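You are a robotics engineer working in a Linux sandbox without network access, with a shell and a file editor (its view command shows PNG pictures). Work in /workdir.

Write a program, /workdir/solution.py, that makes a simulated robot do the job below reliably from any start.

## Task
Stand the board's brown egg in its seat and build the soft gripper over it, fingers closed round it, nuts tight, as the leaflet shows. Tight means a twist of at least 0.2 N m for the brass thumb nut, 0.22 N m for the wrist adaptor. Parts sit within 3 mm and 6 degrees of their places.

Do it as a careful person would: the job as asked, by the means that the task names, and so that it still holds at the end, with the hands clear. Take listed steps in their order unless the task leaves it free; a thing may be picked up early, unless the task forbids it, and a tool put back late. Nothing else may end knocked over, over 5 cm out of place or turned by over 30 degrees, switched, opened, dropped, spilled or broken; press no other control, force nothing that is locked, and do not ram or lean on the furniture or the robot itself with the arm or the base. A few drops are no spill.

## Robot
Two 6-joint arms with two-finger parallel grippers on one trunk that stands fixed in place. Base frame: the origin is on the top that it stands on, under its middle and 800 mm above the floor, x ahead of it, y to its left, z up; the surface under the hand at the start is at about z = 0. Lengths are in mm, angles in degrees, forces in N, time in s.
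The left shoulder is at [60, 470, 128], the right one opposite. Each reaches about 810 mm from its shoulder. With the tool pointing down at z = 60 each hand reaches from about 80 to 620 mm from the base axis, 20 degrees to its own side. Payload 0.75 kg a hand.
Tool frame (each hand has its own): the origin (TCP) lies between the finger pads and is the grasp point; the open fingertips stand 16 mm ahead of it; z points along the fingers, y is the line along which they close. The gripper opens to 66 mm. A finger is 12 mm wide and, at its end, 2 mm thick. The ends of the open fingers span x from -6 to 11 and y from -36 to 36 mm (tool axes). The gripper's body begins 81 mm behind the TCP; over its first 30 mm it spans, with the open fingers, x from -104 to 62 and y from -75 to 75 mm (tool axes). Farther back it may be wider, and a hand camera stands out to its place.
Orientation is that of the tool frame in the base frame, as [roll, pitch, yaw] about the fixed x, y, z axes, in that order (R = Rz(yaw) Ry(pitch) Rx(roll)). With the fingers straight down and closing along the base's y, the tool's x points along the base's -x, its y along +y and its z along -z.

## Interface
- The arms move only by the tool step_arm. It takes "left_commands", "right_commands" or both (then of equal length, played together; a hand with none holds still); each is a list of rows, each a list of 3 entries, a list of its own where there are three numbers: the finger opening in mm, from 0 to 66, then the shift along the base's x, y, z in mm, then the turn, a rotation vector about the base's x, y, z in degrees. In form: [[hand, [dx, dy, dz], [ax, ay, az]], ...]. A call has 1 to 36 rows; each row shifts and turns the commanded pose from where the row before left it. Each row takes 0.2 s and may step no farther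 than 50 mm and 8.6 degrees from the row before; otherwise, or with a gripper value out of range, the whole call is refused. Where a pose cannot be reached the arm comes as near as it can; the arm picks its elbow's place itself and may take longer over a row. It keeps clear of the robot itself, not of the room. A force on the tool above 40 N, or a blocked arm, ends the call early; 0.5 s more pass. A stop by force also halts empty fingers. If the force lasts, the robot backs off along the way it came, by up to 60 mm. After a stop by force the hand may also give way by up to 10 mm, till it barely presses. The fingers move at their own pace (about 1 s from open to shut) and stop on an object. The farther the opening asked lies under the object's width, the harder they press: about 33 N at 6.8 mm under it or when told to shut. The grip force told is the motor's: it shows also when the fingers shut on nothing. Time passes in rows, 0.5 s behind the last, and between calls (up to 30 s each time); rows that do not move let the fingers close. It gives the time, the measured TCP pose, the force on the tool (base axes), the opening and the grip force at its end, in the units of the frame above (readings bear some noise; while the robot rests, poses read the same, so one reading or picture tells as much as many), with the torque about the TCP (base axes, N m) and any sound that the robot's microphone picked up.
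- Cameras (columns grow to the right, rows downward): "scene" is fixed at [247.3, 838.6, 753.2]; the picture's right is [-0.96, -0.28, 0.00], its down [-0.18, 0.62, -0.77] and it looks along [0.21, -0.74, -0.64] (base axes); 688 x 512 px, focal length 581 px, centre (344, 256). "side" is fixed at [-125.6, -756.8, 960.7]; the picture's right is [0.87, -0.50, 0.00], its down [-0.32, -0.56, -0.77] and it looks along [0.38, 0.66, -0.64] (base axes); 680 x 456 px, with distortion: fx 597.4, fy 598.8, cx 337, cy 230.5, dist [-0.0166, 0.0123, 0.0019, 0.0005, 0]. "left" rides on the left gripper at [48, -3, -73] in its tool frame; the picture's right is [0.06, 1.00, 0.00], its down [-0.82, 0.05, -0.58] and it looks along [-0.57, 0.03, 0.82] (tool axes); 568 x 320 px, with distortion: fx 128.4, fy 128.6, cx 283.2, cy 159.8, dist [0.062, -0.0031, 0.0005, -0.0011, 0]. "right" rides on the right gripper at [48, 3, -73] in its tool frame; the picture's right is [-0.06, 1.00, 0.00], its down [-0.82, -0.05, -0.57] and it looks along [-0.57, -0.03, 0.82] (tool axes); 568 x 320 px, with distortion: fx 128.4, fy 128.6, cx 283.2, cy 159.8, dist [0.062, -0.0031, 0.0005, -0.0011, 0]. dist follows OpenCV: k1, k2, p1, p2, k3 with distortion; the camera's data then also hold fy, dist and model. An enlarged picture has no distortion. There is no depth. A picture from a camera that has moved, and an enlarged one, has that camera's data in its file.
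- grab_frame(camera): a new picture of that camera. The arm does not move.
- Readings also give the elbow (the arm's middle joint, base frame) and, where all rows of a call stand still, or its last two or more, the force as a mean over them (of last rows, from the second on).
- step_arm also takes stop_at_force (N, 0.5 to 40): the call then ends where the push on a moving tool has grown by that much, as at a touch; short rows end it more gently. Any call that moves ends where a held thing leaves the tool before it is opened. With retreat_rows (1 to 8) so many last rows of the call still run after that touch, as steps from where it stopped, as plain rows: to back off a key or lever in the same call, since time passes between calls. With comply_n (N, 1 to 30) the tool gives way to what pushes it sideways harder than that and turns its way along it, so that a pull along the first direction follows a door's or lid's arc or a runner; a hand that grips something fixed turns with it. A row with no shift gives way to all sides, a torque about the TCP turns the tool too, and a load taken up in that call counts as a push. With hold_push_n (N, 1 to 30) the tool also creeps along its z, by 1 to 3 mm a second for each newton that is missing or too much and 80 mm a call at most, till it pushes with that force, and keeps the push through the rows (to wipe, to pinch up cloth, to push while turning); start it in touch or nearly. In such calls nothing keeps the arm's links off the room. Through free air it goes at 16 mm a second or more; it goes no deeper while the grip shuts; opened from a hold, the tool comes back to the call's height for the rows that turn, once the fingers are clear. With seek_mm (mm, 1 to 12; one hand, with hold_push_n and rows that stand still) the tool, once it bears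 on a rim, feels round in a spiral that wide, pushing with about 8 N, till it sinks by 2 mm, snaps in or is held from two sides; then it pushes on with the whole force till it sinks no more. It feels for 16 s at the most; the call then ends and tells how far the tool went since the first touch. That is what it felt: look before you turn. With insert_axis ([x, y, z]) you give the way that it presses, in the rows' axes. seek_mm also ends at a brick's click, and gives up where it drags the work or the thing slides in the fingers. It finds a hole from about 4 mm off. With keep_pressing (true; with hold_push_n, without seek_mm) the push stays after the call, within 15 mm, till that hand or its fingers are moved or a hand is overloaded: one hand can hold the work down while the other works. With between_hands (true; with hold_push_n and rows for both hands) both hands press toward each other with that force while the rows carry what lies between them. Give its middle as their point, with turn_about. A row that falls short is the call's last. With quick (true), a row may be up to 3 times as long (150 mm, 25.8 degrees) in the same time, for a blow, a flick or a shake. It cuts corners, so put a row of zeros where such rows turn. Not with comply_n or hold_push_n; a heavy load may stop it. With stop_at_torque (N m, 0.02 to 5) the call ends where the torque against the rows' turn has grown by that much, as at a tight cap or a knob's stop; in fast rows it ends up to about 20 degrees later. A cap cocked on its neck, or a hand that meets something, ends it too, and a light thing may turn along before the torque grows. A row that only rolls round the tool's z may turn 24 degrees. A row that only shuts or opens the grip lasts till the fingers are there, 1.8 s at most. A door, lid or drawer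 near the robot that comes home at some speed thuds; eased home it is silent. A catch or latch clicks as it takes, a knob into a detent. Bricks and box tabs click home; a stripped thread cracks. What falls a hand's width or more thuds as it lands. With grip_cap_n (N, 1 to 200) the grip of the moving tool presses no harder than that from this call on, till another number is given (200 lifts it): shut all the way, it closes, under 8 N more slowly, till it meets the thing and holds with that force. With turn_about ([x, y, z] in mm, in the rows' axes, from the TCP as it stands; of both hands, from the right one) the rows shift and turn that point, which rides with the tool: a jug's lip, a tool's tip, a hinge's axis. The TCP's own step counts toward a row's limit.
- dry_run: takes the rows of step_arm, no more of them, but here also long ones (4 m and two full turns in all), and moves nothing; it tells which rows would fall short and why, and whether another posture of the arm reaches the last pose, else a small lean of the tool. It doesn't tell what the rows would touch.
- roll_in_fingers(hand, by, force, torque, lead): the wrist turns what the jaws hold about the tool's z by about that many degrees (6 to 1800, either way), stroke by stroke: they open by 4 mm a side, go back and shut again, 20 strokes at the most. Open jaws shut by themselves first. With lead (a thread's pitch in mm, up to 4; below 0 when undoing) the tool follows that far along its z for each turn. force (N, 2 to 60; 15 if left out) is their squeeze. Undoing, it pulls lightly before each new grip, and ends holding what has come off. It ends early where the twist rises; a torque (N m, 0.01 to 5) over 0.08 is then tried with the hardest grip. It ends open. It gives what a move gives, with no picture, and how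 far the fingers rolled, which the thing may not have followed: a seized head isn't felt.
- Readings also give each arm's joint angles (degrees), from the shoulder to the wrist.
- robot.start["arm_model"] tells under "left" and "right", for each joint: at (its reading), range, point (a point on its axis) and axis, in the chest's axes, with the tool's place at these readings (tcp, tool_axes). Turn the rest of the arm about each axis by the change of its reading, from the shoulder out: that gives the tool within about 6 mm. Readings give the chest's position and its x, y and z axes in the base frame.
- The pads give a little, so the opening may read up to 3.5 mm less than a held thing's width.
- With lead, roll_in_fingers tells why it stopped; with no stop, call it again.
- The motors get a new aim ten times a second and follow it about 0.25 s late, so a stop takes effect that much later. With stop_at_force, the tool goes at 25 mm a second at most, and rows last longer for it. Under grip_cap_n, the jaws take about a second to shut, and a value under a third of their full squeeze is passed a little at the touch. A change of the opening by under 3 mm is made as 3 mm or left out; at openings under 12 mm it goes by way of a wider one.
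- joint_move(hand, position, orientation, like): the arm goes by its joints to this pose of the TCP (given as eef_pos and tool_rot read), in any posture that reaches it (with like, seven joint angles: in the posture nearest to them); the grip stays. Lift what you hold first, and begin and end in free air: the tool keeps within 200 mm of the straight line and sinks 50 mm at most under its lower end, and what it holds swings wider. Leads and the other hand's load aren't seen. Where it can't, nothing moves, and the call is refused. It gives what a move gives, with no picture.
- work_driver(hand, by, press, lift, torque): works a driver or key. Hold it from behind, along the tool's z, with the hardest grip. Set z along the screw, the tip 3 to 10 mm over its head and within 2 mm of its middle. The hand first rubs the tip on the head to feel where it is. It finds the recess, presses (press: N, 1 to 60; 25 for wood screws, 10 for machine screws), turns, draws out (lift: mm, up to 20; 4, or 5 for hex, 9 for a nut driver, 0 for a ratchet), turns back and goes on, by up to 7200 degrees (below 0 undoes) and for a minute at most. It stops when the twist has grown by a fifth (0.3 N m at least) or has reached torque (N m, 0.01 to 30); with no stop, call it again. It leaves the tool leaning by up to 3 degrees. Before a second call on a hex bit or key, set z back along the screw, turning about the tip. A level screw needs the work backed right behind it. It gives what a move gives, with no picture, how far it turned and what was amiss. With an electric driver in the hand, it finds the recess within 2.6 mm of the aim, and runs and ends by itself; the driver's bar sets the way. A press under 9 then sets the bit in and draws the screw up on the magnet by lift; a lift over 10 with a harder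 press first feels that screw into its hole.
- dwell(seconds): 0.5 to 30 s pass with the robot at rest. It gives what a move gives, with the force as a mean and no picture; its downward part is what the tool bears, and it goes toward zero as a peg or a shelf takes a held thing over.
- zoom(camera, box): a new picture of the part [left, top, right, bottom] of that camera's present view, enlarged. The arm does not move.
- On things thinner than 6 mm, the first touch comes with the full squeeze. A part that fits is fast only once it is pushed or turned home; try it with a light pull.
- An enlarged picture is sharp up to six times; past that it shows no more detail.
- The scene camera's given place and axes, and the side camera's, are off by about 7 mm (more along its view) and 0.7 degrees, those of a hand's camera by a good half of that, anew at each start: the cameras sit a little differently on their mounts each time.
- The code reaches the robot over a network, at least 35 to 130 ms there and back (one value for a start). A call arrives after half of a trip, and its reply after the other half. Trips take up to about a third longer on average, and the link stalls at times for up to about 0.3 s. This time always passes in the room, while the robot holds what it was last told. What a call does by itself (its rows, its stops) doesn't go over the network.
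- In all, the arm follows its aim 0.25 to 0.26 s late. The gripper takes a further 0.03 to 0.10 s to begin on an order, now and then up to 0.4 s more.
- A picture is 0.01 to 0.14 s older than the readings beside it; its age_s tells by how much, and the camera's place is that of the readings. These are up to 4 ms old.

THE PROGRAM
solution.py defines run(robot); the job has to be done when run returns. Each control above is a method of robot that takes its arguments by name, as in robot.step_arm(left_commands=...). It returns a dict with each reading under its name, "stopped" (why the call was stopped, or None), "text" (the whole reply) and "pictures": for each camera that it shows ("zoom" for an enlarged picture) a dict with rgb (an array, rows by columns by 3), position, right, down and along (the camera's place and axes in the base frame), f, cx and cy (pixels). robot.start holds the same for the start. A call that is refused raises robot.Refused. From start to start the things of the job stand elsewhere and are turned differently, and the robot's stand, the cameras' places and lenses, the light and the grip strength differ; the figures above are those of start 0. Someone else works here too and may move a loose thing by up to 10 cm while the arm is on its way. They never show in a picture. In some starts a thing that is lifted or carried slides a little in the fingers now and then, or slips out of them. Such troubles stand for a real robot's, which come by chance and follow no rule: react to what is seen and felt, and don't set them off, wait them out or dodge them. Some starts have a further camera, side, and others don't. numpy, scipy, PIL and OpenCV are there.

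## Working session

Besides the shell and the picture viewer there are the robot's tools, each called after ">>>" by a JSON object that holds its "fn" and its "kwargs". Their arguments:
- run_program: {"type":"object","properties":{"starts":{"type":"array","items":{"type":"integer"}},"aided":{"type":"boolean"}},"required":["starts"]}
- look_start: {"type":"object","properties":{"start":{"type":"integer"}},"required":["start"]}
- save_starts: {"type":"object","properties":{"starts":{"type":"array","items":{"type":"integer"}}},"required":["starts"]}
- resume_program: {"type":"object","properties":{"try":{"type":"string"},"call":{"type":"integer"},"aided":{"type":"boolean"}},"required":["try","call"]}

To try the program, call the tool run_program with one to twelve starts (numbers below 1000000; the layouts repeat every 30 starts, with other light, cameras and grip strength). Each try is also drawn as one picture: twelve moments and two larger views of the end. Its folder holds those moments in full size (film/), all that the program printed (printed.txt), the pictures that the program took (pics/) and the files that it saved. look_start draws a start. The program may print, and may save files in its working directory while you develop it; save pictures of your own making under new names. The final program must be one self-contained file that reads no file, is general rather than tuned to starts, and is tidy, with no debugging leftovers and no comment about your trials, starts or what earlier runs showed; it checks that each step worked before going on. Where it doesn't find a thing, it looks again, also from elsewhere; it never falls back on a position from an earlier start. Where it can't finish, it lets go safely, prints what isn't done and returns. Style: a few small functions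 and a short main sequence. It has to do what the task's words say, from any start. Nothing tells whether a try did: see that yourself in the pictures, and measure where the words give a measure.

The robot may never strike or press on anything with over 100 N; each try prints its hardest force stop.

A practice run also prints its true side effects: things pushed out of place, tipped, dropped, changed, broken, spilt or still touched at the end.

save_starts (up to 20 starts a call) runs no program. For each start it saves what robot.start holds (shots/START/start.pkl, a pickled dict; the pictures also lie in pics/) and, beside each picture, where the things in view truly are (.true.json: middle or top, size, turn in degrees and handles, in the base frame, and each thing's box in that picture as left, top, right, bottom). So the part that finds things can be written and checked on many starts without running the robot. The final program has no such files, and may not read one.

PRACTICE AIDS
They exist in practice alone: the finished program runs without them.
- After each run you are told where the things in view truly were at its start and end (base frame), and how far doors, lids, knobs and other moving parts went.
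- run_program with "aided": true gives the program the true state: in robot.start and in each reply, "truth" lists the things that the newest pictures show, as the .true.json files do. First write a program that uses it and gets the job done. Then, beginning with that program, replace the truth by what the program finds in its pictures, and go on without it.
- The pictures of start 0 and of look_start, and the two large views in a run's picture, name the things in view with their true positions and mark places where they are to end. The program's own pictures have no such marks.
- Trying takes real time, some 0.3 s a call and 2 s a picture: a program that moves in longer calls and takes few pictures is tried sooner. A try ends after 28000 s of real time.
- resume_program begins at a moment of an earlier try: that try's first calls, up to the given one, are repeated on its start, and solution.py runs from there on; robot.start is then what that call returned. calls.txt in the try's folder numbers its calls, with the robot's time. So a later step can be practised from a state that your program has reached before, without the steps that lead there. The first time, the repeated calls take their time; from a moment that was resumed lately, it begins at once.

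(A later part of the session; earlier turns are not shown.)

```bash
cd /workdir; sed -n '/FIT finger 1/,/slide calls/p' runs/054_start165/log.txt | cut -c1-260 | sed -n 8,75p
```

```text
   see 379 right board True score 0.73 seen 248 sur 1 step [-0.1 -0.  -0.1 -0.   0.1 -0. ] doubt [0.9 1.  1.  0.2 0.1 0.2]
   see 379 right palm True score 0.68 seen 12 sur 0 step [ 0.1 -0.  -0.1 -0.   0.  -0. ] doubt [0.3 0.4 0.3 0.1 0.1 0.1]
   see 379 right stand True score 0.69 seen 23 sur 0 step [-0.  0.  0.  0.  0.  0.] doubt [0.3 0.4 0.2 0.1 0.1 0.1]
   see 380 right finger True score 0.80 seen 235 sur 3 step [-0.   0.3 -0.1  0.  -0.   0.3] doubt [0.4 0.2 0.3 0.2 0.2 0.3]
    pinch 382-384 [ 0.7 -0.8 -0.5 -0.5  0.4 -0.5] w 4.2 q [ 56.6  20.7  83.5 -49.7  57.   76.5]
pick finger calls 369-384 t 460 cpu 1.2 back 50 width 4.2 off [ 0.2 -0.2 -1.  -0.7 -0.4  0. ]
   see 395 right finger True score 0.80 seen 215 sur 1 step [ 0.2 -0.   0.4 -0.2  0.1  1.5] doubt [2.1 0.9 1.2 2.  4.  2. ]
draw_out calls 384-395 t 468 cpu 0.6 
   see 397 right board True score 0.84 seen 85 sur 3 step [ 1.8 -0.2  0.2  0.  -0.2 -0.1] doubt [1.4 1.2 1.1 0.2 0.2 0.2]
   see 397 right palm True score 0.87 seen 26 sur 1 step [ 0.2 -0.4  0.2  0.   0.  -0. ] doubt [0.4 0.5 0.5 0.1 0.1 0.1]
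   see 400 right board True score 0.83 seen 31 sur 0 step [-0.1  0.1  0.   0.   0.  -0. ] doubt [0.9 0.8 0.8 0.2 0.1 0.1]
   see 400 right palm True score 0.80 seen 180 sur 6 step [ 0.2  0.2 -0.8 -0.1 -0.1 -0.1] doubt [0.4 0.4 0.5 0.1 0.1 0.1]
   see 400 right stand True score 0.76 seen 53 sur 0 step [ 0.1 -0.1  0.  -0.  -0.   0. ] doubt [0.2 0.2 0.2 0.1 0.1 0.1]
   see 401 right finger True score 0.74 seen 66 sur 23 step [-0.7  0.2 -1.2  0.2  0.3  0.2] doubt [1.2 0.2 0.5 0.5 0.6 0.6]
   see 401 right palm True score 0.79 seen 223 sur 10 step [-0.   0.2  0.1 -0.1 -0.   0. ] doubt [0.1 0.1 0.1 0.1 0.1 0.1]
   see 401 right stand True score 0.77 seen 56 sur 2 step [ 0.1  0.   0.1 -0.  -0.   0.1] doubt [0.2 0.2 0.1 0.1 0.1 0.1]
    watch 401 None True [28.6  2.1  6.  -0.2  2.   0.6] F [ 7.9 13.6  3.4] stand [0.1 0.3 0.1 0.  0.1 0. ]
   see 404 right board True score 0.89 seen 27 sur 0 step [-0.   0.1  0.1  0.  -0.  -0. ] doubt [0.8 0.8 0.8 0.1 0.1 0.1]
   see 404 right palm True score 0.83 seen 137 sur 3 step [ 0.2 -0.1 -0.4 -0.1 -0.1  0. ] doubt [0.4 0.3 0.4 0.1 0.1 0.1]
   see 404 right stand True score 0.78 seen 54 sur 0 step [ 0.1 -0.  -0.  -0.  -0.   0. ] doubt [0.3 0.2 0.2 0.1 0.1 0.1]
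   see 405 right finger True score 0.82 seen 40 sur 4 step [-1.  -0.  -0.2  0.1  1.   0. ] doubt [1.2 0.2 0.5 0.5 0.7 0.6]
   see 405 right palm True score 0.82 seen 157 sur 2 step [-0.1  0.  -0.1 -0.1 -0.   0. ] doubt [0.1 0.1 0.1 0.1 0.1 0.1]
   see 405 right stand True score 0.80 seen 55 sur 1 step [ 0.  -0.   0.  -0.  -0.   0.1] doubt [0.2 0.2 0.1 0.1 0.1 0.1]
    watch 405 None True [35.1  1.1 -1.8  0.6 -0.  -0.3] F [ 6.5 13.4  1. ] stand [0.1 0.2 0.1 0.  0.1 0. ]
bring calls 395-407 t 482 cpu 1.3 
    holds 407 False short 24.2 misfit 24.2 mm 0.6 deg
   see 408 right finger True score 0.75 seen 37 sur 1 step [ 0.4 -0.2 -0.3 -0.3  0.1 -0.1] doubt [1.2 0.2 0.5 0.5 0.8 0.7]
   see 408 right palm True score 0.78 seen 175 sur 3 step [-0.2  0.   0.3 -0.1 -0.  -0. ] doubt [0.5 0.4 0.7 0.1 0.1 0.1]
   see 408 right stand True score 0.83 seen 46 sur 1 step [ 0.1 -0.1 -0.1 -0.  -0.   0. ] doubt [0.3 0.3 0.2 0.1 0.1 0.1]
    watch 408 None True [24.   0.1  0.4  0.2 -0.  -0.6] F [ 6.5 12.3  1.2] stand [ 0.1  0.2  0.1 -0.   0.1  0. ]
   see 409 scene palm True score 0.81 seen 804 sur 3 step [ 0.   0.   0.  -0.1  0.   0. ] doubt [0.1 0.3 0.2 0.1 0.  0.1]
   see 409 scene stand True score 0.84 seen 99 sur 1 step [-0.   0.1 -0.1  0.  -0.   0. ] doubt [0.1 0.3 0.2 0.  0.  0. ]
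   see 409 scene finger True score 0.81 seen 75 sur 1 step [-0.1  0.   0.3 -0.1 -0.6 -0. ] doubt [1.2 0.3 0.5 0.5 0.8 0.6]
    watch 409 scene True [23.8  0.1  0.6  0.2 -0.3 -0.6] F [ 6.5 12.3  1.2] stand [ 0.1  0.2  0.1 -0.   0.1  0. ]
   see 410 side palm True score 0.79 seen 633 sur 4 step [-0.  -0.  -0.   0.1 -0.   0. ] doubt [0.1 0.3 0.2 0.1 0.  0.1]
   see 410 side stand True score 0.85 seen 243 sur 2 step [-0.   0.1 -0.  -0.   0.   0. ] doubt [0.1 0.3 0.2 0.  0.  0. ]
   see 410 side finger True score 0.71 seen 216 sur 12 step [ 0.3 -0.1  0.  -0.1 -1.8  0.1] doubt [0.5 0.2 0.3 0.4 0.5 0.5]
    watch 410 side True [24.   0.   0.6  0.1 -1.2 -0.6] F [ 6.5 12.3  1.2] stand [ 0.1  0.2  0.1 -0.   0.1  0. ]
   see 421 right finger True score 0.82 seen 49 sur 1 step [-0.2 -0.   0.  -0.1  0.9 -0.3] doubt [0.2 0.1 0.1 0.3 0.4 0.4]
   see 421 right palm True score 0.77 seen 167 sur 8 step [-0.2 -0.5  0.1 -0.1  0.1 -0.2] doubt [0.5 0.4 0.7 0.1 0.1 0.1]
   see 421 right stand True score 0.83 seen 42 sur 3 step [ 0.2  0.2  0.   0.  -0.   0. ] doubt [0.3 0.3 0.1 0.1 0.1 0.1]
    watch 421 None True [23.8  0.2 -1.2  0.2 -1.2 -1.7] F [ 6.7 11.2  1.8] stand [ 0.1  0.2  0.1 -0.   0.1  0. ]
   see 422 scene palm True score 0.81 seen 796 sur 20 step [-0.1 -0.1 -0.1 -0.1  0.  -0.1] doubt [0.1 0.3 0.2 0.  0.  0. ]
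   see 422 scene stand True score 0.84 seen 100 sur 0 step [-0.  0. -0.  0. -0.  0.] doubt [0.1 0.3 0.2 0.  0.  0. ]
   see 422 scene finger True score 0.82 seen 68 sur 0 step [-0.1  0.   0.  -0.1 -0.   0. ] doubt [0.5 0.3 0.3 0.4 0.6 0.5]
    watch 422 scene True [23.7  0.2 -1.1  0.1 -1.1 -1.7] F [ 6.7 11.2  1.8] stand [ 0.1  0.2  0.1 -0.   0.1  0. ]
   see 423 side palm True score 0.79 seen 617 sur 21 step [-0.1 -0.1  0.2  0.1 -0.1 -0.1] doubt [0.1 0.3 0.2 0.  0.  0. ]
   see 423 side stand True score 0.86 seen 244 sur 2 step [-0.  0. -0. -0.  0.  0.] doubt [0.1 0.3 0.2 0.  0.  0. ]
   see 423 side finger True score 0.70 seen 217 sur 5 step [ 0.2  0.1 -0.   0.  -1.  -0.1] doubt [0.4 0.2 0.2 0.4 0.5 0.4]
    watch 423 side True [23.9  0.3 -1.2  0.2 -1.6 -1.7] F [ 6.7 11.2  1.8] stand [ 0.1  0.2  0.1 -0.   0.1  0. ]
   see 434 right finger True score 0.82 seen 19 sur 1 step [ 0.1 -0.2 -0.1 -0.3 -0.2  0.2] doubt [0.2 0.1 0.1 0.3 0.4 0.3]
   see 434 right palm True score 0.79 seen 164 sur 5 step [-0.2 -0.1  0.1 -0.  -0.  -0.1] doubt [0.4 0.4 0.6 0.1 0.1 0.1]
   see 434 right stand True score 0.83 seen 41 sur 3 step [ 0.2  0.2 -0.  -0.  -0.1  0.1] doubt [0.3 0.3 0.1 0.1 0.1 0.1]
    watch 434 None True [24.1 -1.8 -0.8  0.1 -2.1 -1.5] F [ 0.9  1.5 -0.7] stand [ 0.1  0.2  0.1 -0.   0.1  0. ]
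   see 435 scene palm True score 0.81 seen 789 sur 16 step [-0.1 -0.1 -0.1 -0.1  0.  -0.1] doubt [0.1 0.3 0.2 0.  0.  0. ]
   see 435 scene stand True score 0.83 seen 100 sur 0 step [ 0.  0. -0.  0. -0.  0.] doubt [0.1 0.3 0.2 0.  0.  0. ]
   see 435 scene finger True score 0.84 seen 68 sur 0 step [-0.1  0.   0.1 -0.2  0.1  0.1] doubt [0.5 0.3 0.3 0.4 0.8 0.5]
    watch 435 scene True [24.1 -1.8 -0.8 -0.1 -1.9 -1.4] F [ 0.9  1.5 -0.7] stand [ 0.1  0.2  0.1 -0.   0.1  0. ]
   see 436 side palm True score 0.79 seen 636 sur 22 step [-0.  -0.1  0.2  0.1 -0.1 -0. ] doubt [0.1 0.3 0.2 0.  0.  0. ]
   see 436 side stand True score 0.85 seen 253 sur 1 step [-0.  0.  0. -0.  0.  0.] doubt [0.1 0.3 0.2 0.  0.  0. ]
   see 436 side finger True score 0.71 seen 216 sur 4 step [ 0.2  0.   0.   0.  -1.1 -0.1] doubt [0.4 0.2 0.2 0.4 0.6 0.4]
    watch 436 side True [24.2 -1.8 -0.8 -0.  -2.4 -1.5] F [ 0.9  1.5 -0.7] stand [ 0.1  0.2  0.1 -0.   0.1  0. ]
    align 407-446 [-1.7  2.6 -4.1 -0.1 -2.1 -0.6] doubt [0.2 0.1 0.1 0.3 0.4 0.3]
   EGG 456 t 520 step_arm tilt 0 [360.0, 49.0, 83.0] 61.0
    enter False -1.0,0.6,1.0|-18  -1.1,-0.4,1.3|-6  -0.9,-0.8,-0.0|-1  -1.0,-1.5,-0.3|-9  -1.4,-1.9,-0.4|-10  -1.8,-2.0,-0.7|-3  -2.0,-2.0,-0.8|0  -2.2,-1.9,-0.7|-4  -2.3,-1.7,-0.6|-4  -2.4,-1.8,-0.7|-4  -2.3,-1.6,-0.6|3  -2.5,-1.4,-0.5|-0  -2.4,-1.1,-0.5|6  -
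   see 473 scene palm True score 0.81 seen 755 sur 1 step [-1.6 -1.1 -0.  -0.2  0.  -0.4] doubt [2.1 2.1 0.4 0.3 0.3 1.3]
   see 473 scene stand True score 0.84 seen 104 sur 4 step [ 0.5  0.1  0.  -0.  -0.   0.4] doubt [0.4 0.7 0.2 0.1 0.1 0.3]
   see 473 scene finger True score 0.81 seen 64 sur 1 step [ 0.2  0.   0.1  0.1 -0.1 -0. ] doubt [0.3 0.2 0.2 0.3 0.4 0.3]
```

```bash
cd /workdir; grep -v "   see\|watch\|   EGG" runs/054_start154/log.txt | sed -n '/FIT ring 2/,$p' | cut -c1-250 | head -80
```

```text
FIT ring 2
easiest calls 876-876 t 892 cpu 25.2 ring [158.  -17.4  -0.8] tilt 128 right theta 110 tilt 22 rest None
    identify ['ring'] 48 evidence 6.6 score 0.71 like 0.90 at [152.8 -21.   -2.7] tilt 131
    identify ['ring'] 48 evidence 0.2 score 0.50 like 0.42 at [144.  -11.8  10.2] tilt 69
    identify ['ring'] 2 evidence 6.5 score 0.71 like 0.89 at [153.  -21.   -2.6] tilt 131
    identify ['coupling'] 48 evidence 1.6 score 0.52 like 0.60 at [152.9 -19.8  -2.8] tilt 42
    identify ['coupling'] 48 evidence -2.4 score 0.32 like 0.47 at [148.5 -14.9   4. ] tilt 45
    identify ['coupling'] 48 evidence 1.9 score 0.49 like 0.69 at [152.2 -22.5  -3.4] tilt 46
confirm ring calls 876-883 t 932 cpu 6.2 [152.1 -22.1  -2.5] tilt 132
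easiest calls 883-883 SETBACK no hand gets at the ring
PRINT 883 Once more: no hand gets at the ring.
    at persist > attempt > fetch > easiest
    TRUTH setback seat [-6, 0, 49] y18 t0; egg [-5, 1, 83] y127 t11; palm [-13, 10, 203] y30 t0; finger [13, 31, 146] y60 t0; finger [-43, -1, 146] y-180 t0; finger [15, -37, 146] y-59 t0; ring [14, 35, 203] y-146 t0
    regain True board [363.9  -7.1   0.4] stand [-1.2 -2.1 -0.2] F [array([-7.8,  6.8, -0.8]), array([3.1, 0.2, 2.6])]
recover calls 883-887 t 932 cpu 0.7 
easiest calls 887-887 t 932 cpu 24.6 ring [153.5 -22.8  -2.5] tilt 132 right theta 120 tilt 18 rest None
easiest calls 887-887 t 932 cpu 12.2 ring [153.5 -22.8  -2.5] tilt 132 right theta 120 tilt 18 rest None
    pinch 906-908 [-0.6  0.5  0.5 -0.3 -0.2 -0.7] w 13.3 q [39.7 56.5 36.7 10.9 73.7 19.5]
pick ring calls 887-908 t 1006 cpu 3.8 back 100 width 13.3 off [-0.1  0.2 -0.9  0.7  0.3  0.1]
draw_out calls 908-915 t 1012 cpu 0.4 
bring calls 915-923 t 1021 cpu 2.4 
    align 923-944 [-0.3 -0.  -0.6  1.5  0.4  1.5] doubt [0.2 0.1 0.2 0.6 0.7 0.1]
    enter True -0.1,0.3,0.4|-2  -0.1,0.4,0.6|-2  0.0,0.4,0.6|-1  0.3,0.9,1.4|-2  0.1,0.6,3.7|-2  -0.3,0.4,4.5|-2  -0.3,0.3,5.2|-2  -0.2,-0.2,5.9|1
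    press 953 5 {} went [  0.5   0.1 -13.3] err [-0.2 -0.5 -2.8  0.5 -0.   0.4] F [-0.2  0.   2.8] mean [-0.82, -0.08, 3.09] w 14.6 t 1.8 
    press 954 5 {} went [ 0.3 -0.1 -3.1] err [-0.1 -0.8  0.2  0.3 -0.6  0.4] F [0.9 1.5 6.3] mean [0.64, 0.53, 5.82] w 14.6 t 1.7 
    press 955 5 {} went [-0.2 -0.  -1. ] err [-0.1 -0.6  1.3  0.4 -0.6  0.4] F [0.7 0.1 6.6] mean [0.51, 1.05, 6.57] w 14.6 t 1.8 
    press 956 5 {} went [ 0.1 -0.  -0.5] err [-0.1 -0.6  1.8  0.5 -0.7  0.3] F [0.8 1.  7.6] mean [0.48, 0.66, 6.97] w 14.6 t 1.8 
    press 957 5 {} went [ 0.2 -0.1 -0.2] err [ 0.  -0.8  2.   0.5 -0.8  0.4] F [0.  1.1 7.4] mean [-0.18, 0.4, 6.86] w 14.6 t 1.8 
    press 958 1 {} went [ 0.  -0.1 -0.2] err [ 0.1 -0.8  2.2  0.4 -0.7  0.4] F [-2.5 -1.7  4.2] mean [-2.51, -0.77, 4.35] w 14.6 t 3.0 
    holds 959 True short -2.0 misfit 2.2 mm 1.0 deg
insert calls 923-959 t 1054 cpu 5.6 
release finger calls 959-965 t 1060 cpu 0.0 
    misfit 1.1 mm 2.1 deg [-0.2  0.7 -0.7 -1.2 -1.7  0. ] doubt [1.3 0.5 0.5 1.2 1.3 0. ] stand [-1.4  0.2 -0.8] board [365.3  -8.3   0.5]
    TRUTH inspect seat [-16, -17, 49] y18 t0; egg [-15, -15, 83] y127 t12; palm [-23, -6, 203] y30 t0; finger [3, 15, 146] y60 t0; finger [-53, -17, 146] y180 t0; ring [7, -57, 203] y-3 t0; finger [5, -53, 146] y-59 t0; ring [4, 18, 203] y-146 t0; st
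sits_right ring calls 965-967 t 1060 cpu 1.2 True
CHECKPOINT 967 t 1060 wall 2015 cpu 294 {'step_arm': [647, 1042, 1047], 'grab_frame': [94, 88, 0], 'zoom': [226, 250, 0]}
FIT ring 3
    identify ['ring'] 48 evidence 5.8 score 0.81 like 0.78 at [152.5 -82.7  -3.9] tilt 4
    identify ['ring'] 48 evidence -0.5 score 0.36 like 0.54 at [158.1 -73.5 -10.5] tilt 118
    identify ['ring'] 2 evidence 0.1 score 0.38 like 0.65 at [152.7 -78.5  -2.2] tilt 127
    identify ['coupling'] 48 evidence 4.5 score 0.74 like 0.84 at [153.1 -87.3   2.2] tilt 34
    identify ['coupling'] 48 evidence 6.4 score 0.75 like 0.83 at [153.  -88.2   3.4] tilt 34
confirm ring calls 967-972 t 1065 cpu 2.7 [153.3 -82.8  -3.9] tilt 0
easiest calls 972-972 SETBACK no hand gets at the ring
PRINT 972 Once more: no hand gets at the ring.
    at persist > attempt > fetch > easiest
    TRUTH setback seat [-7, -1, 49] y18 t0; egg [-6, 1, 83] y127 t12; palm [-14, 10, 203] y30 t0; finger [12, 31, 146] y60 t0; finger [-44, -1, 146] y180 t0; ring [16, -41, 203] y-3 t0; finger [14, -37, 146] y-59 t0; ring [13, 34, 203] y-146 t0
    regain True board [363.9  -7.2   0.6] stand [-0.6 -1.2 -0.5] F [array([3.3, 0.2, 4. ]), array([-12.3,  -5.2,  -1.9])]
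recover calls 972-976 t 1065 cpu 0.4 
    touch right [-0.32, 0.38, -0.87] x [0.77, 0.64, 0.0] 
    TRUTH touch seat [-6, -1, 49] y18 t0; egg [-5, 1, 83] y127 t12; palm [-13, 10, 203] y30 t0; finger [13, 31, 146] y60 t0; finger [-43, -1, 146] y180 t0; ring [17, -41, 203] y-3 t0; finger [15, -37, 146] y-59 t0; ring [14, 34, 203] y-146 t0
    press 990 1 {} went [-0.5  0.7  0.3] err  F [14.5 -2.1 -1.5] mean [13.02, -3.09, -2.99] w 4.2 t 3.0 
    press 991 1 {} went [-0.7  0.9  0.2] err  F [12.6 -2.4 -2.4] mean [13.81, -2.48, -2.33] w 4.3 t 2.9 
    press 992 1 {} went [-0.6  0.6  0.5] err  F [ 9.8 -3.4 -3.3] mean [13.3, -2.86, -2.35] w 4.2 t 3.0 
    lead 992 right bearing [ 1.1  1.9  1.4  8.2 10.  10.4  8.8 11.7 11.7  7.1  6.2] F [ 9.8 -3.4 -3.3] q [ 13.   32.8  62.6  30.5 102.4 155.3]
draw_board calls 976-992 SETBACK the right hand met something
PRINT 992 Once more: the right hand met something.
    at persist > attempt > choose > choose > draw_board > glide > lead
    TRUTH setback seat [-17, 0, 49] y16 t0; egg [-16, 2, 83] y125 t13; palm [-24, 11, 203] y28 t0; finger [2, 32, 146] y58 t0; finger [-54, 1, 146] y178 t0; ring [4, -40, 203] y-5 t0; finger [2, -37, 146] y-61 t0; ring [4, 35, 203] y-148 t0
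    regain True board [352.8  -7.1  -1.4] stand [-0.7 -1.5 -0.5] F [array([3.3, 0.2, 4. ]), array([ 9.8, -3.4, -3.3])]
recover calls 992-1000 t 1110 cpu 1.2 
easiest calls 1000-1000 t 1110 cpu 7.9 ring [169.  -80.5  -3.2] tilt 0 right theta 10 tilt 10 rest None
pick ring calls 1000-1011 SETBACK the ring is not where it was
PRINT 1011 Once more: the ring is not where it was.
    at persist > attempt > fetch > pick > approach
    TRUTH setback seat [-9, 3, 49] y16 t0; egg [-8, 4, 83] y124 t13; palm [-16, 14, 203] y28 t0; finger [11, 34, 146] y58 t0; finger [-46, 3, 146] y178 t0; ring [12, -38, 203] y-6 t0; finger [10, -35, 146] y-61 t0; ring [13, 37, 203] y-148 t0
    regain True board [350.1  -6.8  -1.7] stand [-0.6 -1.5 -0.4] F [array([3.3, 0.2, 4. ]), array([11.2, 10.1,  0.5])]
recover calls 1011-1018 t 1134 cpu 0.5 
    identify ['ring'] 2 evidence -10.7 score 0.04 like 0.00 at [163.4 -74.5  -2.2] tilt 10
    identify ['coupling'] 48 evidence -8.7 score 0.08 like 0.00 at [161.5 -66.7  -8.5] tilt 81
confirm ring calls 1018-1025 SETBACK the ring is not where it was seen
PRINT 1025 Once more: the ring is not where it was seen.
    at persist > attempt > choose > choose > confirm > confirm
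    TRUTH setback seat [-6, 1, 49] y16 t0; egg [-5, 2, 83] y124 t13; palm [-13, 12, 203] y28 t0; finger [14, 32, 146] y58 t0; finger [-43, 1, 146] y178 t0; ring [15, -40, 203] y-6 t0; finger [13, -37, 146] y-61 t0; ring [16, 35, 203] y-148 t0
FAILED the ring is not fitted
ENDED the ring is not fitted
CHECKPOINT 1025 t 1143 wall 2134 cpu 322 {'step_arm': [680, 1108, 1130], 'grab_frame': [107, 104, 0], 'zoom': [238, 258, 0]}
withdraw calls 1025-1026 t 1152 cpu 0.0 
    TRUTH end seat [-6, 1, 49] y16 t0; egg [-5, 2, 83] y124 t13; palm [-13, 12, 203] y28 t0; finger [14, 32, 146] y58 t0; finger [-43, 1, 146] y178 t0; ring [15, -40, 203] y-6 t0; finger [13, -37, 146] y-61 t0; ring [16, 35, 203] y-148 t0
    TRUTH end seat [-6, 1, 49] y16 t0; egg [-5, 2, 83] y124 t13; palm [-13, 12, 203] y28 t0; finger [14, 32, 146] y58 t0; finger [-43, 1, 146] y178 t0; ring [15, -40, 203] y-6 t0; finger [13, -37, 146] y-61 t0; ring [16, 35, 203] y-148 t0
```

```bash
cd /workdir; grep -v "   see\|watch\|   EGG" runs/054_start174/log.txt | sed -n '/FIT ring 1/,$p' | cut -c1-250 | head -50; grep -v "   see\|watch\|   EGG" runs/054_start150/log.txt | grep -B12 -A3 draw_board | cut -c1-250
```

```text
FIT ring 1
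easiest calls 908-908 t 923 cpu 2.3 ring [-158.9  -78.6  -14.9] tilt 72 left theta 30 tilt 42 rest None
    identify ['ring'] 48 evidence 5.2 score 0.59 like 0.94 at [-158.   -80.1  -18.2] tilt 84
    identify ['ring'] 2 evidence 1.9 score 0.47 like 0.71 at [-156.2  -76.9  -21.4] tilt 84
    identify ['coupling'] 48 evidence 5.4 score 0.67 like 0.69 at [-160.5  -79.9  -20.7] tilt 88
    identify ['coupling'] 48 evidence 5.5 score 0.68 like 0.70 at [-160.5  -79.8  -20.8] tilt 88
confirm ring calls 908-914 SETBACK the ring is not where it was seen
PRINT 914 Once more: the ring is not where it was seen.
    at persist > attempt > choose > choose > confirm > confirm
    TRUTH setback seat [-13, -19, 49] y-50 t0; egg [-14, -19, 83] y62 t11; palm [-16, -32, 203] y160 t0; finger [2, 17, 146] y69 t0; finger [11, -48, 146] y-49 t0; finger [-48, -26, 146] y-170 t0; stand [368, 58, 110] y-80 t0
    regain False board [362.3  53.9   0.3] stand [ -7.1 -42.9   9.6] F [array([-0.1, -0.9, -4.1]), array([ 1.5,  7. , -1.7])]
recover calls 914-918 t 934 cpu 8.6 
easiest calls 918-918 t 934 cpu 1.1 ring [  51.6 -224.2    5.1] tilt 179 right theta 150 tilt 29 rest None
    identify ['ring'] 48 evidence 8.2 score 0.86 like 0.81 at [  51.6 -223.8    5.6] tilt 2
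    identify ['ring'] 48 evidence 1.8 score 0.63 like 0.48 at [  56.4 -216.6   -1.6] tilt 57
    identify ['ring'] 2 evidence 8.1 score 0.85 like 0.81 at [  51.7 -223.4    5.6] tilt 178
    identify ['coupling'] 48 evidence 5.2 score 0.87 like 0.65 at [  52.6 -223.5    1.1] tilt 0
    identify ['coupling'] 48 evidence 5.2 score 0.88 like 0.65 at [  52.6 -223.6    1. ] tilt 0
confirm ring calls 918-924 t 956 cpu 4.4 [  52.  -223.9    5.4] tilt 0
easiest calls 924-924 t 956 cpu 0.7 ring [  52.  -223.9    5.4] tilt 0 right theta 30 tilt 30 rest None
pick ring calls 924-933 SETBACK the ring is not where it was
PRINT 933 Once more: the ring is not where it was.
    at persist > attempt > fetch > pick > approach
    TRUTH setback seat [-13, -19, 49] y-50 t0; egg [-14, -19, 83] y62 t11; palm [-16, -32, 203] y160 t0; finger [2, 17, 146] y69 t0; finger [11, -48, 146] y-49 t0; finger [-48, -26, 146] y-170 t0; stand [368, 58, 110] y-80 t0
    regain True board [345.3  63.3  -1.6] stand [ 8.5 -5.8 11.5] F [array([-0.1, -0.9, -4.1]), array([-2.6, -2.6,  1.2])]
recover calls 933-937 t 972 cpu 3.6 
easiest calls 937-937 t 972 cpu 1.2 ring [  51.4 -224.5    4.8] tilt 0 left theta 50 tilt 50 rest None
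    identify ['ring'] 2 evidence -10.4 score 0.05 like 0.00 at [  27.6 -224.9    6.1] tilt 177
    identify ['coupling'] 48 evidence -9.5 score 0.06 like 0.00 at [  24.6 -223.7    7. ] tilt 40
confirm ring calls 937-943 SETBACK the ring is not where it was seen
PRINT 943 Once more: the ring is not where it was seen.
    at persist > attempt > choose > choose > confirm > confirm
    TRUTH setback seat [-13, -19, 49] y-50 t0; egg [-14, -19, 83] y62 t11; palm [-16, -32, 203] y160 t0; finger [2, 17, 146] y69 t0; finger [11, -48, 146] y-49 t0; finger [-48, -26, 146] y-170 t0; stand [368, 58, 110] y-80 t0
    regain True board [358.3  58.5   0.5] stand [-4.6  4.6  9.6] F [array([-0.1, -0.9, -4.1]), array([-4.7, -7.1, -1.1])]
recover calls 943-947 t 986 cpu 0.6 
    touch right [-0.32, 0.38, -0.87] x [0.56, -0.66, -0.5] 
    TRUTH touch seat [-13, -19, 49] y-50 t0; egg [-14, -19, 83] y62 t11; palm [-16, -32, 203] y160 t0; finger [2, 17, 146] y69 t0; finger [11, -48, 146] y-49 t0; finger [-48, -26, 146] y-170 t0; stand [368, 58, 110] y-80 t0
    press 962 1 {} went [-1.3  2.   2.3] err  F [ 3.  -6.2 -6. ] mean [4.87, -4.87, -5.75] w 3.1 t 3.1 
    lead 962 right bearing [ 1.7  2.1  2.1  2.3 10.5 -8.2  8.  10.7 11.7 11.7 -1.1 -1.1] F [ 3.  -6.2 -6. ] q [  21.3   35.4   59.    27.2   96.6 -109.4]
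draw_board calls 947-962 SETBACK the right hand met something
PRINT 962 Once more: the right hand met something.
    at persist > attempt > choose > choose > draw_board > glide > lead
    TRUTH setback seat [-11, -7, 49] y-52 t0; egg [-13, -7, 83] y61 t11; palm [-16, -19, 203] y158 t0; finger [4, 29, 146] y67 t0; finger [12, -36, 146] y-51 t0; finger [-47, -13, 146] y-172 t0
FAILED the ring is not fitted
ENDED the ring is not fitted
CHECKPOINT 962 t 1010 wall 2017 cpu 219 {'step_arm': [616, 1071, 996], 'grab_frame': [83, 77, 0], 'zoom': [263, 331, 0]}
withdraw calls 962-966 t 1018 cpu 0.1 
    TRUTH end seat [-15, -7, 49] y-52 t0; egg [-16, -8, 83] y60 t11; palm [-19, -20, 203] y157 t0; finger [1, 28, 146] y66 t0; finger [8, -37, 146] y-51 t0; finger [-50, -13, 146] y-173 t0
    TRUTH end seat [-15, -7, 49] y-52 t0; egg [-16, -8, 83] y60 t11; palm [-19, -20, 203] y157 t0; finger [1, 28, 146] y66 t0; finger [8, -37, 146] y-51 t0; finger [-50, -13, 146] y-173 t0
sits_right ring calls 823-828 t 884 cpu 2.1 True
CHECKPOINT 828 t 884 wall 1679 cpu 178 {'step_arm': [538, 923, 872], 'grab_frame': [83, 73, 0], 'zoom': [207, 204, 0]}
FIT ring 3
    touch right [-0.62, 0.74, -0.26] x [0.77, 0.64, 0.0] 
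    TRUTH touch seat [-16, -16, 49] y-165 t0; egg [-16, -16, 83] y122 t1; palm [-23, -28, 203] y150 t0; finger [2, 16, 146] y61 t0; finger [-54, -16, 146] y178 t0; ring [2, -51, 203] y139 t0; finger [1, -48, 146] y-60 t0; ring [4, 19, 203] y-38 t0; s
    lead 838 right bearing [ -5.3   2.    1.3   2.9   8.9   8.5   7.7 -30.6] F [19.3  3.9 -1.5] q [ 15.3  50.7  55.6  69.7 105.8 155.8]
    regain True board [349.   93.3  -2.2] stand [-0.6  0.2 -0. ] F [array([ 3.8, -0.4,  5.3]), array([19.3,  3.9, -1.5])]
    lead 845 right bearing [10.1  9.9  6.9] F [17.4  2.6 -2.6] q [ 14.8  45.5  65.7  68.8 103.4 150.7]
    regain True board [338.6  91.6  -4. ] stand [-0.5  0.2 -0.1] F [array([ 3.8, -0.4,  5.3]), array([17.4,  2.6, -2.6])]
    lead 852 right bearing [8.  9.8 6.8] F [16.8  1.2 -2.2] q [ 14.3  41.   75.4  68.7 100.5 147.1]
    regain True board [328.6  89.9  -5.7] stand [-0.4  0.3 -0. ] F [array([ 3.8, -0.4,  5.3]), array([16.8,  1.2, -2.2])]
    regain True board [328.3  89.   -5.7] stand [-0.3  0.3 -0. ] F [array([ 3.8, -0.4,  5.3]), array([-8.6, -1.3,  0.7])]
draw_board calls 828-866 t 913 cpu 5.8 
    identify ['ring'] 48 evidence 7.9 score 0.80 like 0.92 at [ 210.5 -229.5   -2.1] tilt 90
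    identify ['ring'] 48 evidence 4.7 score 0.67 like 0.78 at [ 209.4 -226.    -4.2] tilt 90
    identify ['ring'] 2 evidence 7.7 score 0.81 like 0.88 at [ 209.7 -228.4   -2.9] tilt 92
```

```bash
cd /workdir; grep -v "   see\|   EGG" runs/054_start174/log.txt | sed -n '/FIT finger 2/,/FIT ring 1/p' | grep -v "watch.* s[ci]" | cut -c1-300 | head -90
```

```text
FIT finger 2
easiest calls 458-458 t 556 cpu 0.5 finger [ 100. -200.  130.] tilt 0 right theta 40 tilt 40 rest None
easiest calls 458-458 t 556 cpu 0.2 finger [ 100. -200.  130.] tilt 0 right theta 40 tilt 40 rest None
    pinch 470-472 [ 1.3  1.  -0.5  0.3 -0.3 -0. ] w 13.7 q [ 24.5  18.1  86.9  41.8  63.1 -83.1]
pick finger calls 458-472 t 576 cpu 1.2 back 50 width 13.7 off [ 0.3 -0.1 -1.  -0.3  0.3  0.2]
draw_out calls 472-483 t 584 cpu 0.6 
    watch 486 None True [47.   0.5 -3.5  0.1 -0.5  0.2] F [-2.9 -7.3 -2.3] stand [-0.2  0.  -0.   0.   0.1  0. ]
    watch 489 None True [42.6  0.5 -0.2  0.6 -0.6  0.3] F [-3.7 -8.2 -2. ] stand [-0.2  0.  -0.   0.   0.1  0. ]
bring calls 483-491 t 592 cpu 1.2 
    watch 492 None True [32.5  0.6 -0.  -0.3 -0.2 -0.2] F [-3.  -7.5 -1.9] stand [-0.2  0.  -0.1  0.   0.1  0. ]
    watch 500 None True [29.1  0.4 -0.2  1.4 -1.1  0.4] F [ 1.6  2.4 -2.3] stand [-0.1  0.1 -0.   0.1  0.1  0. ]
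    align 491-502 [ 0.1  0.4 -0.2  1.4 -1.1  0.4] doubt [0.2 1.1 0.5 0.6 0.4 0.5]
    enter False -0.4,0.2,0.1|-7  -1.1,0.2,0.3|-4  -3.5,-0.4,1.0|-5  -4.1,-0.5,1.2|-6  -3.9,-1.3,0.4|-5  -2.4,-0.0,0.7|-4  -0.9,1.1,-1.0|-6  -0.4,0.2,-1.7|-3  -1.0,0.6,-1.3|-6  -0.7,0.5,-1.3|-6  0.7,-0.2,-1.8|-3  0.5,-0.5,-1.9|-6  0.7,-0.9,-1.8|-4  0.2,-0.5,0.6|-3  -0.5,0.2,1.0|-6  -0.5,0.2,1.1|-5  -
    watch 531 None True [18.  -0.   0.1  0.   1.  -0.2] F [-4.3 -9.9 -1.3] stand [-0.1  0.1 -0.1  0.   0.1 -0.1]
    watch 536 None True [17.6  0.2 -0.1  0.5  0.6 -1.8] F [ -3.4 -10.2   1.1] stand [ 0.2  0.5 -0.1 -0.1  0.1 -0. ]
    holds 539 False short 18.1 misfit 18.2 mm 0.7 deg
    watch 540 None True [21.7 -0.4 -0.7 -0.8 -0.6  0. ] F [0.4 3.  0.8] stand [-0.2  0.2 -0.1 -0.   0.1  0.1]
    watch 553 None True [30.6 -0.7 -1.2 -2.1 -1.4 -0.1] F [-1.8 -2.6 -3.8] stand [-0.6  0.9 -0.1  0.1  0.1  0.3]
    watch 566 None True [30.7  0.6 -0.  -2.5 -0.9 -0.2] F [ 3.4  4.9 -0.1] stand [-0.   0.5 -0.1  0.1  0.1  0.2]
    align 539-578 [ 0.1  0.  -0.7 -2.2 -1.1 -0.3] doubt [0.2 1.1 0.5 0.6 0.4 0.5]
    enter True 0.2,0.5,-0.8|-5  -0.2,0.3,-0.6|-2  -2.2,0.7,0.5|-5  -3.9,-0.3,-0.3|-7  -4.2,-0.8,-0.6|-2  -6.6,-0.2,0.4|-5  -7.3,-0.1,0.2|-5
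    watch 590 None True [16.4 -0.4 -0.3 -0.5 -0.1 -0.5] F [-0.4 -1.3  1.8] stand [ 0.7  0.5 -0.1  0.   0.1  0.1]
    watch 595 None True [ 8.1 -0.8 -0.  -0.7  1.1  1.2] F [-2.7 -2.7  1.2] stand [ 0.9  0.6 -0.1  0.   0.1  0.2]
    watch 600 None True [ 7.2 -0.8 -0.2 -1.5  0.5  1. ] F [ -5.1 -14.8  -2.1] stand [ 1.1  0.8 -0.1  0.   0.1  0.2]
    watch 606 None True [36.2  1.9 -1.  -0.3 -1.4 -0.3] F [3.7 8.2 0. ] stand [ 1.1  0.9 -0.1  0.1  0.1  0.1]
    watch 615 None True [28.2  0.  -0.4  0.2 -0.4 -0. ] F [3.7 5.4 1.5] stand [ 1.1  0.9 -0.1  0.1  0.1  0.2]
    align 605-617 [-0.8  0.  -0.4  0.2 -0.4 -0. ] doubt [0.2 1.1 0.5 0.6 0.4 0.5]
    enter False -1.5,-0.6,-0.9|-2  -2.9,-0.1,-0.7|-8  -3.0,-0.8,-1.3|-2  -3.6,-0.3,0.1|-0  -3.7,-0.0,0.4|-4  -3.6,0.9,-0.3|-4  -3.7,1.0,-0.3|-5  -3.8,0.8,-0.2|-2  -4.0,0.8,-0.2|-3  -4.3,0.4,0.3|-1  -4.4,0.4,0.4|-2  -4.4,0.4,0.5|0  -4.6,0.4,0.4|-2  -4.7,0.4,0.5|-1  -4.8,0.4,0.4|1  -4.8,0.4,0.0|-1  -5
    watch 646 None True [23.4 -0.  -0.4  0.3 -0.1 -0.7] F [ -0.1 -14.   -3.8] stand [ 2.9  1.4 -0.1  0.1  0.1  0.5]
    watch 651 None True [23.3  0.1 -0.6 -0.3  0.4 -0.5] F [ 5.8 -4.   0.8] stand [ 3.9  2.2 -0.   0.  -0.3  1.7]
    holds 653 False short 23.7 misfit 23.7 mm 0.4 deg
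    watch 654 None True [26.9  0.1 -1.6  0.5 -0.3 -0.4] F [ 5.8  0.  -1.4] stand [ 4.1  2.2 -0.   0.  -0.3  1.9]
    watch 667 None True [33.3  0.2 -0.6 -0.2 -0.4 -0. ] F [ 0.3  0.2 -3.3] stand [ 3.5  3.2 -0.   0.  -0.   1.8]
    watch 676 None True [29.8 -0.3 -0.5 -0.6  0.1 -0.1] F [ 1.1  2.3 -0.3] stand [3.3 2.6 0.  0.1 0.  1.8]
    align 653-678 [ 0.8 -0.3 -0.4 -0.6  0.  -0.2] doubt [0.2 1.  0.5 0.6 0.4 0.5]
    enter True 1.1,0.6,0.3|-5  -0.4,0.2,0.5|-6  -2.9,-0.6,0.7|-5  -6.6,-0.4,-0.2|-5  -7.4,-0.2,-0.3|-7
    watch 688 None True [15.6  0.1 -0.5  1.1  0.7  1.1] F [-2.9 -7.2 -0.4] stand [ 4.4  2.4 -0.   0.1  0.1  1.4]
    watch 693 None True [ 8.7 -0.5 -0.2 -0.3  1.   1.4] F [-2.1 -8.  -0.9] stand [ 4.5  2.3 -0.1  0.   0.1  1.5]
    watch 698 None True [ 2.4 -1.1 -0.1 -1.1  0.7  0.9] F [-2.6 -8.8 -1.6] stand [ 4.5  2.3 -0.1  0.1  0.1  1.4]
    watch 703 None True [ 0.6 -0.6 -0.1 -1.4  1.   0.7] F [-3.1 -7.9 -1. ] stand [ 4.6  2.6 -0.1  0.1  0.1  1.4]
    holds 703 True short 0.7 misfit 0.8 mm 1.9 deg
slide calls 491-703 t 750 cpu 26.0 
release palm calls 703-709 t 758 cpu 0.1 
    misfit 1.2 mm 1.8 deg [ 0.6  0.  -1.1 -1.1 -0.9  1.2] doubt [0.1 0.2 0.2 0.3 0.2 0.3] stand [0.9 2.6 2. ] board [360.2  54.6  -0.1]
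    TRUTH inspect seat [-15, -17, 49] y-58 t0; egg [-16, -17, 83] y53 t9; palm [-21, -28, 203] y152 t0; finger [3, 18, 146] y60 t0; finger [5, -48, 146] y-56 t0; stand [375, 57, 110] y-88 t0
sits_right finger calls 709-714 t 764 cpu 2.2 True
CHECKPOINT 714 t 764 wall 1565 cpu 163 {'step_arm': [453, 811, 750], 'grab_frame': [63, 52, 0], 'zoom': [198, 240, 0]}
FIT finger 3
easiest calls 714-714 t 764 cpu 0.3 finger [ 100. -256.  130.] tilt 0 right theta 20 tilt 20 rest None
    pinch 725-731 [ 0.6 -0.3  0.1 -0.2  0.3 -0.1] w 13.7 q [ 41.3  37.3  48.7 -17.  107.4 -52.6]
pick finger calls 714-731 t 783 cpu 1.1 back 50 width 13.7 off [-0.2  0.1 -0.1  0.3 -0.2  0. ]
draw_out calls 731-742 t 791 cpu 0.6 
    watch 745 None True [44.1  0.6 -3.3  0.6 -0.3 -0.2] F [ 0.1 -0.1  2.6] stand [ 0.9  2.8 -0.1  0.1  0.2  1.9]
    watch 748 None True [43.1  0.4 -4.1  0.7 -0.4 -0.6] F [-5.  -9.8 -4.2] stand [ 1.   2.9 -0.1  0.1  0.2  1.9]
bring calls 742-750 t 803 cpu 1.5 
    watch 751 None True [33.9 -0.5  0.3 -0.7 -0.   0.4] F [-4.6 -7.1 -2.2] stand [ 1.   2.9 -0.1  0.1  0.2  1.9]
    watch 756 None True [29.9  0.3  0.3 -1.   0.1  0.7] F [0.1 2.2 2.5] stand [ 1.   2.7 -0.   0.1  0.1  1.9]
    align 750-758 [ 0.9  0.3  0.3 -1.   0.1  0.7] doubt [0.2 0.2 1.2 0.5 0.5 0.5]
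    enter False 1.1,-0.1,0.1|-5  0.5,0.5,-1.3|-7  1.1,1.5,-1.2|-1  0.1,-0.4,-2.1|-6  1.2,-0.4,0.2|-1  -0.2,0.3,1.0|-2  -2.3,-0.0,1.1|-6  -2.3,-0.2,0.8|-11  -2.3,-0.2,0.8|-12  -2.3,-0.1,0.8|-6  -1.8,1.3,0.8|-0  -2.3,0.2,0.7|1  -2.4,-0.1,0.7|-4  -2.5,-0.3,0.5|-9  -2.4,-0.5,0.3|-1  -2.7,-0.5,0.2|-5  -2
    watch 787 None True [22.9  0.2  0.2 -0.4  0.6  1.3] F [-11.1 -10.2  -5.8] stand [ 1.7  3.  -0.   0.1  0.2  1.8]
    watch 792 None True [16.3 -1.   1.2 -0.3  0.5 -0.7] F [-7.5 -6.  -3.2] stand [ 2.   2.5 -0.   0.1  0.2  2.4]
    watch 797 None True [ 5.9 -1.   0.5 -1.   1.  -1.6] F [ 2.3 11.   8.4] stand [ 2.1  2.3 -0.   0.2  0.1  2.3]
    watch 802 None True [ 5.3 -0.9  0.4 -0.9  1.  -1.1] F [-8.5 -4.3 -3.2] stand [2.2 2.2 0.  0.2 0.1 2.4]
    holds 807 False short 24.8 misfit 25.0 mm 1.0 deg
    watch 808 None True [13.5 -1.8  0.3  0.8 -2.6 -8.1] F [ 9.6 13.1  6.9] stand [-2.3  0.6  0.3  0.3 -0.9  9.1]
    watch 821 None True [30.4  0.3  1.2 -0.8  1.2 -0.4] F [4.3 9.9 1.7] stand [  9.5 -33.9   0.    0.4  -0.1   8.5]
    watch 834 None True [28.  -0.1 -0.2 -1.3  1.9 -0.3] F [2.3 3.8 1.1] stand [  9.5 -34.3   0.    0.4  -0.1   9. ]
    align 807-846 [-0.5 -0.3  0.8 -1.2  2.  -0.3] doubt [0.2 0.3 1.1 0.5 0.5 0.5]
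    enter False 0.0,-0.1,-3.1|-12  0.2,0.3,-1.1|-3  0.2,0.2,-0.8|-3  -0.0,-0.0,1.0|-2  0.2,0.1,2.3|-6  1.1,1.1,-7.3|-13  3.2,0.4,4.3|-1  1.1,0.7,1.0|1  0.2,0.9,0.9|-3  -1.0,-0.6,0.6|-8  -2.8,0.7,0.2|-8  -2.9,0.7,0.2|-1  -3.2,0.3,0.3|1  -3.3,0.3,0.3|-0  -4.9,0.0,0.6|-8  -5.0,0.1,0.4|-8  -5.0,-0.1,0.3
    watch 875 None True [17.1 -0.5 -0.8 -0.3  0.8 -0.1] F [-7.  -9.6 -1.8] stand [  9.8 -34.2  -0.    0.3   0.1   9.1]
    watch 880 None True [10.4 -0.4 -1.5  0.4  0.8  0.6] F [-9.  -9.1 -4.7] stand [  9.8 -34.   -0.    0.3   0.1   9.1]
    watch 885 None True [ 3.8 -0.5  0.1 -0.8  0.2  0.1] F [-5.3 -3.8 -2. ] stand [ 10.  -34.   -0.    0.3   0.1   9.1]
    watch 890 None True [ 2.  -0.6 -0.5 -1.1  0.2 -0.2] F [-0.4  4.9  2.4] stand [ 10.1 -34.   -0.    0.3   0.1   9.1]
    watch 895 None True [ 1.8 -0.5 -0.6 -1.1  0.  -0.2] F [-2.5  0.  -1.6] stand [ 10.1 -34.2  -0.    0.3   0.1   9.1]
    watch 900 None True [ 1.6 -0.5 -0.8 -1.1 -0.1 -0.1] F [-0.7  3.2 -0.5] stand [ 10.3 -34.4  -0.1   0.3   0.1   9.2]
    holds 900 True short 1.6 misfit 1.6 mm 1.1 deg
slide calls 750-900 t 915 cpu 20.4 
release palm calls 900-906 t 923 cpu 0.1 
    misfit 1.0 mm 0.2 deg [-0.3  0.2  0.9 -0.2  0.1 -0. ] doubt [0.2 0.2 1.  0.4 0.4 0.4] stand [ -7.2 -40.6   9.6] board [359.9  99.5   0.3]
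    TRUTH inspect seat [-13, -19, 49] y-50 t0; egg [-14, -19, 83] y62 t11; palm [-16, -32, 203] y160 t0; finger [2, 17, 146] y69 t0; finger [11, -48, 146] y-49 t0; finger [-48, -26, 146] y-170 t0; stand [368, 58, 110] y-80 t0
sits_right finger calls 906-908 t 923 cpu 0.9 True
CHECKPOINT 908 t 923 wall 1879 cpu 188 {'step_arm': [591, 1012, 909], 'grab_frame': [68, 56, 0], 'zoom': [249, 312, 0]}
FIT ring 1
```

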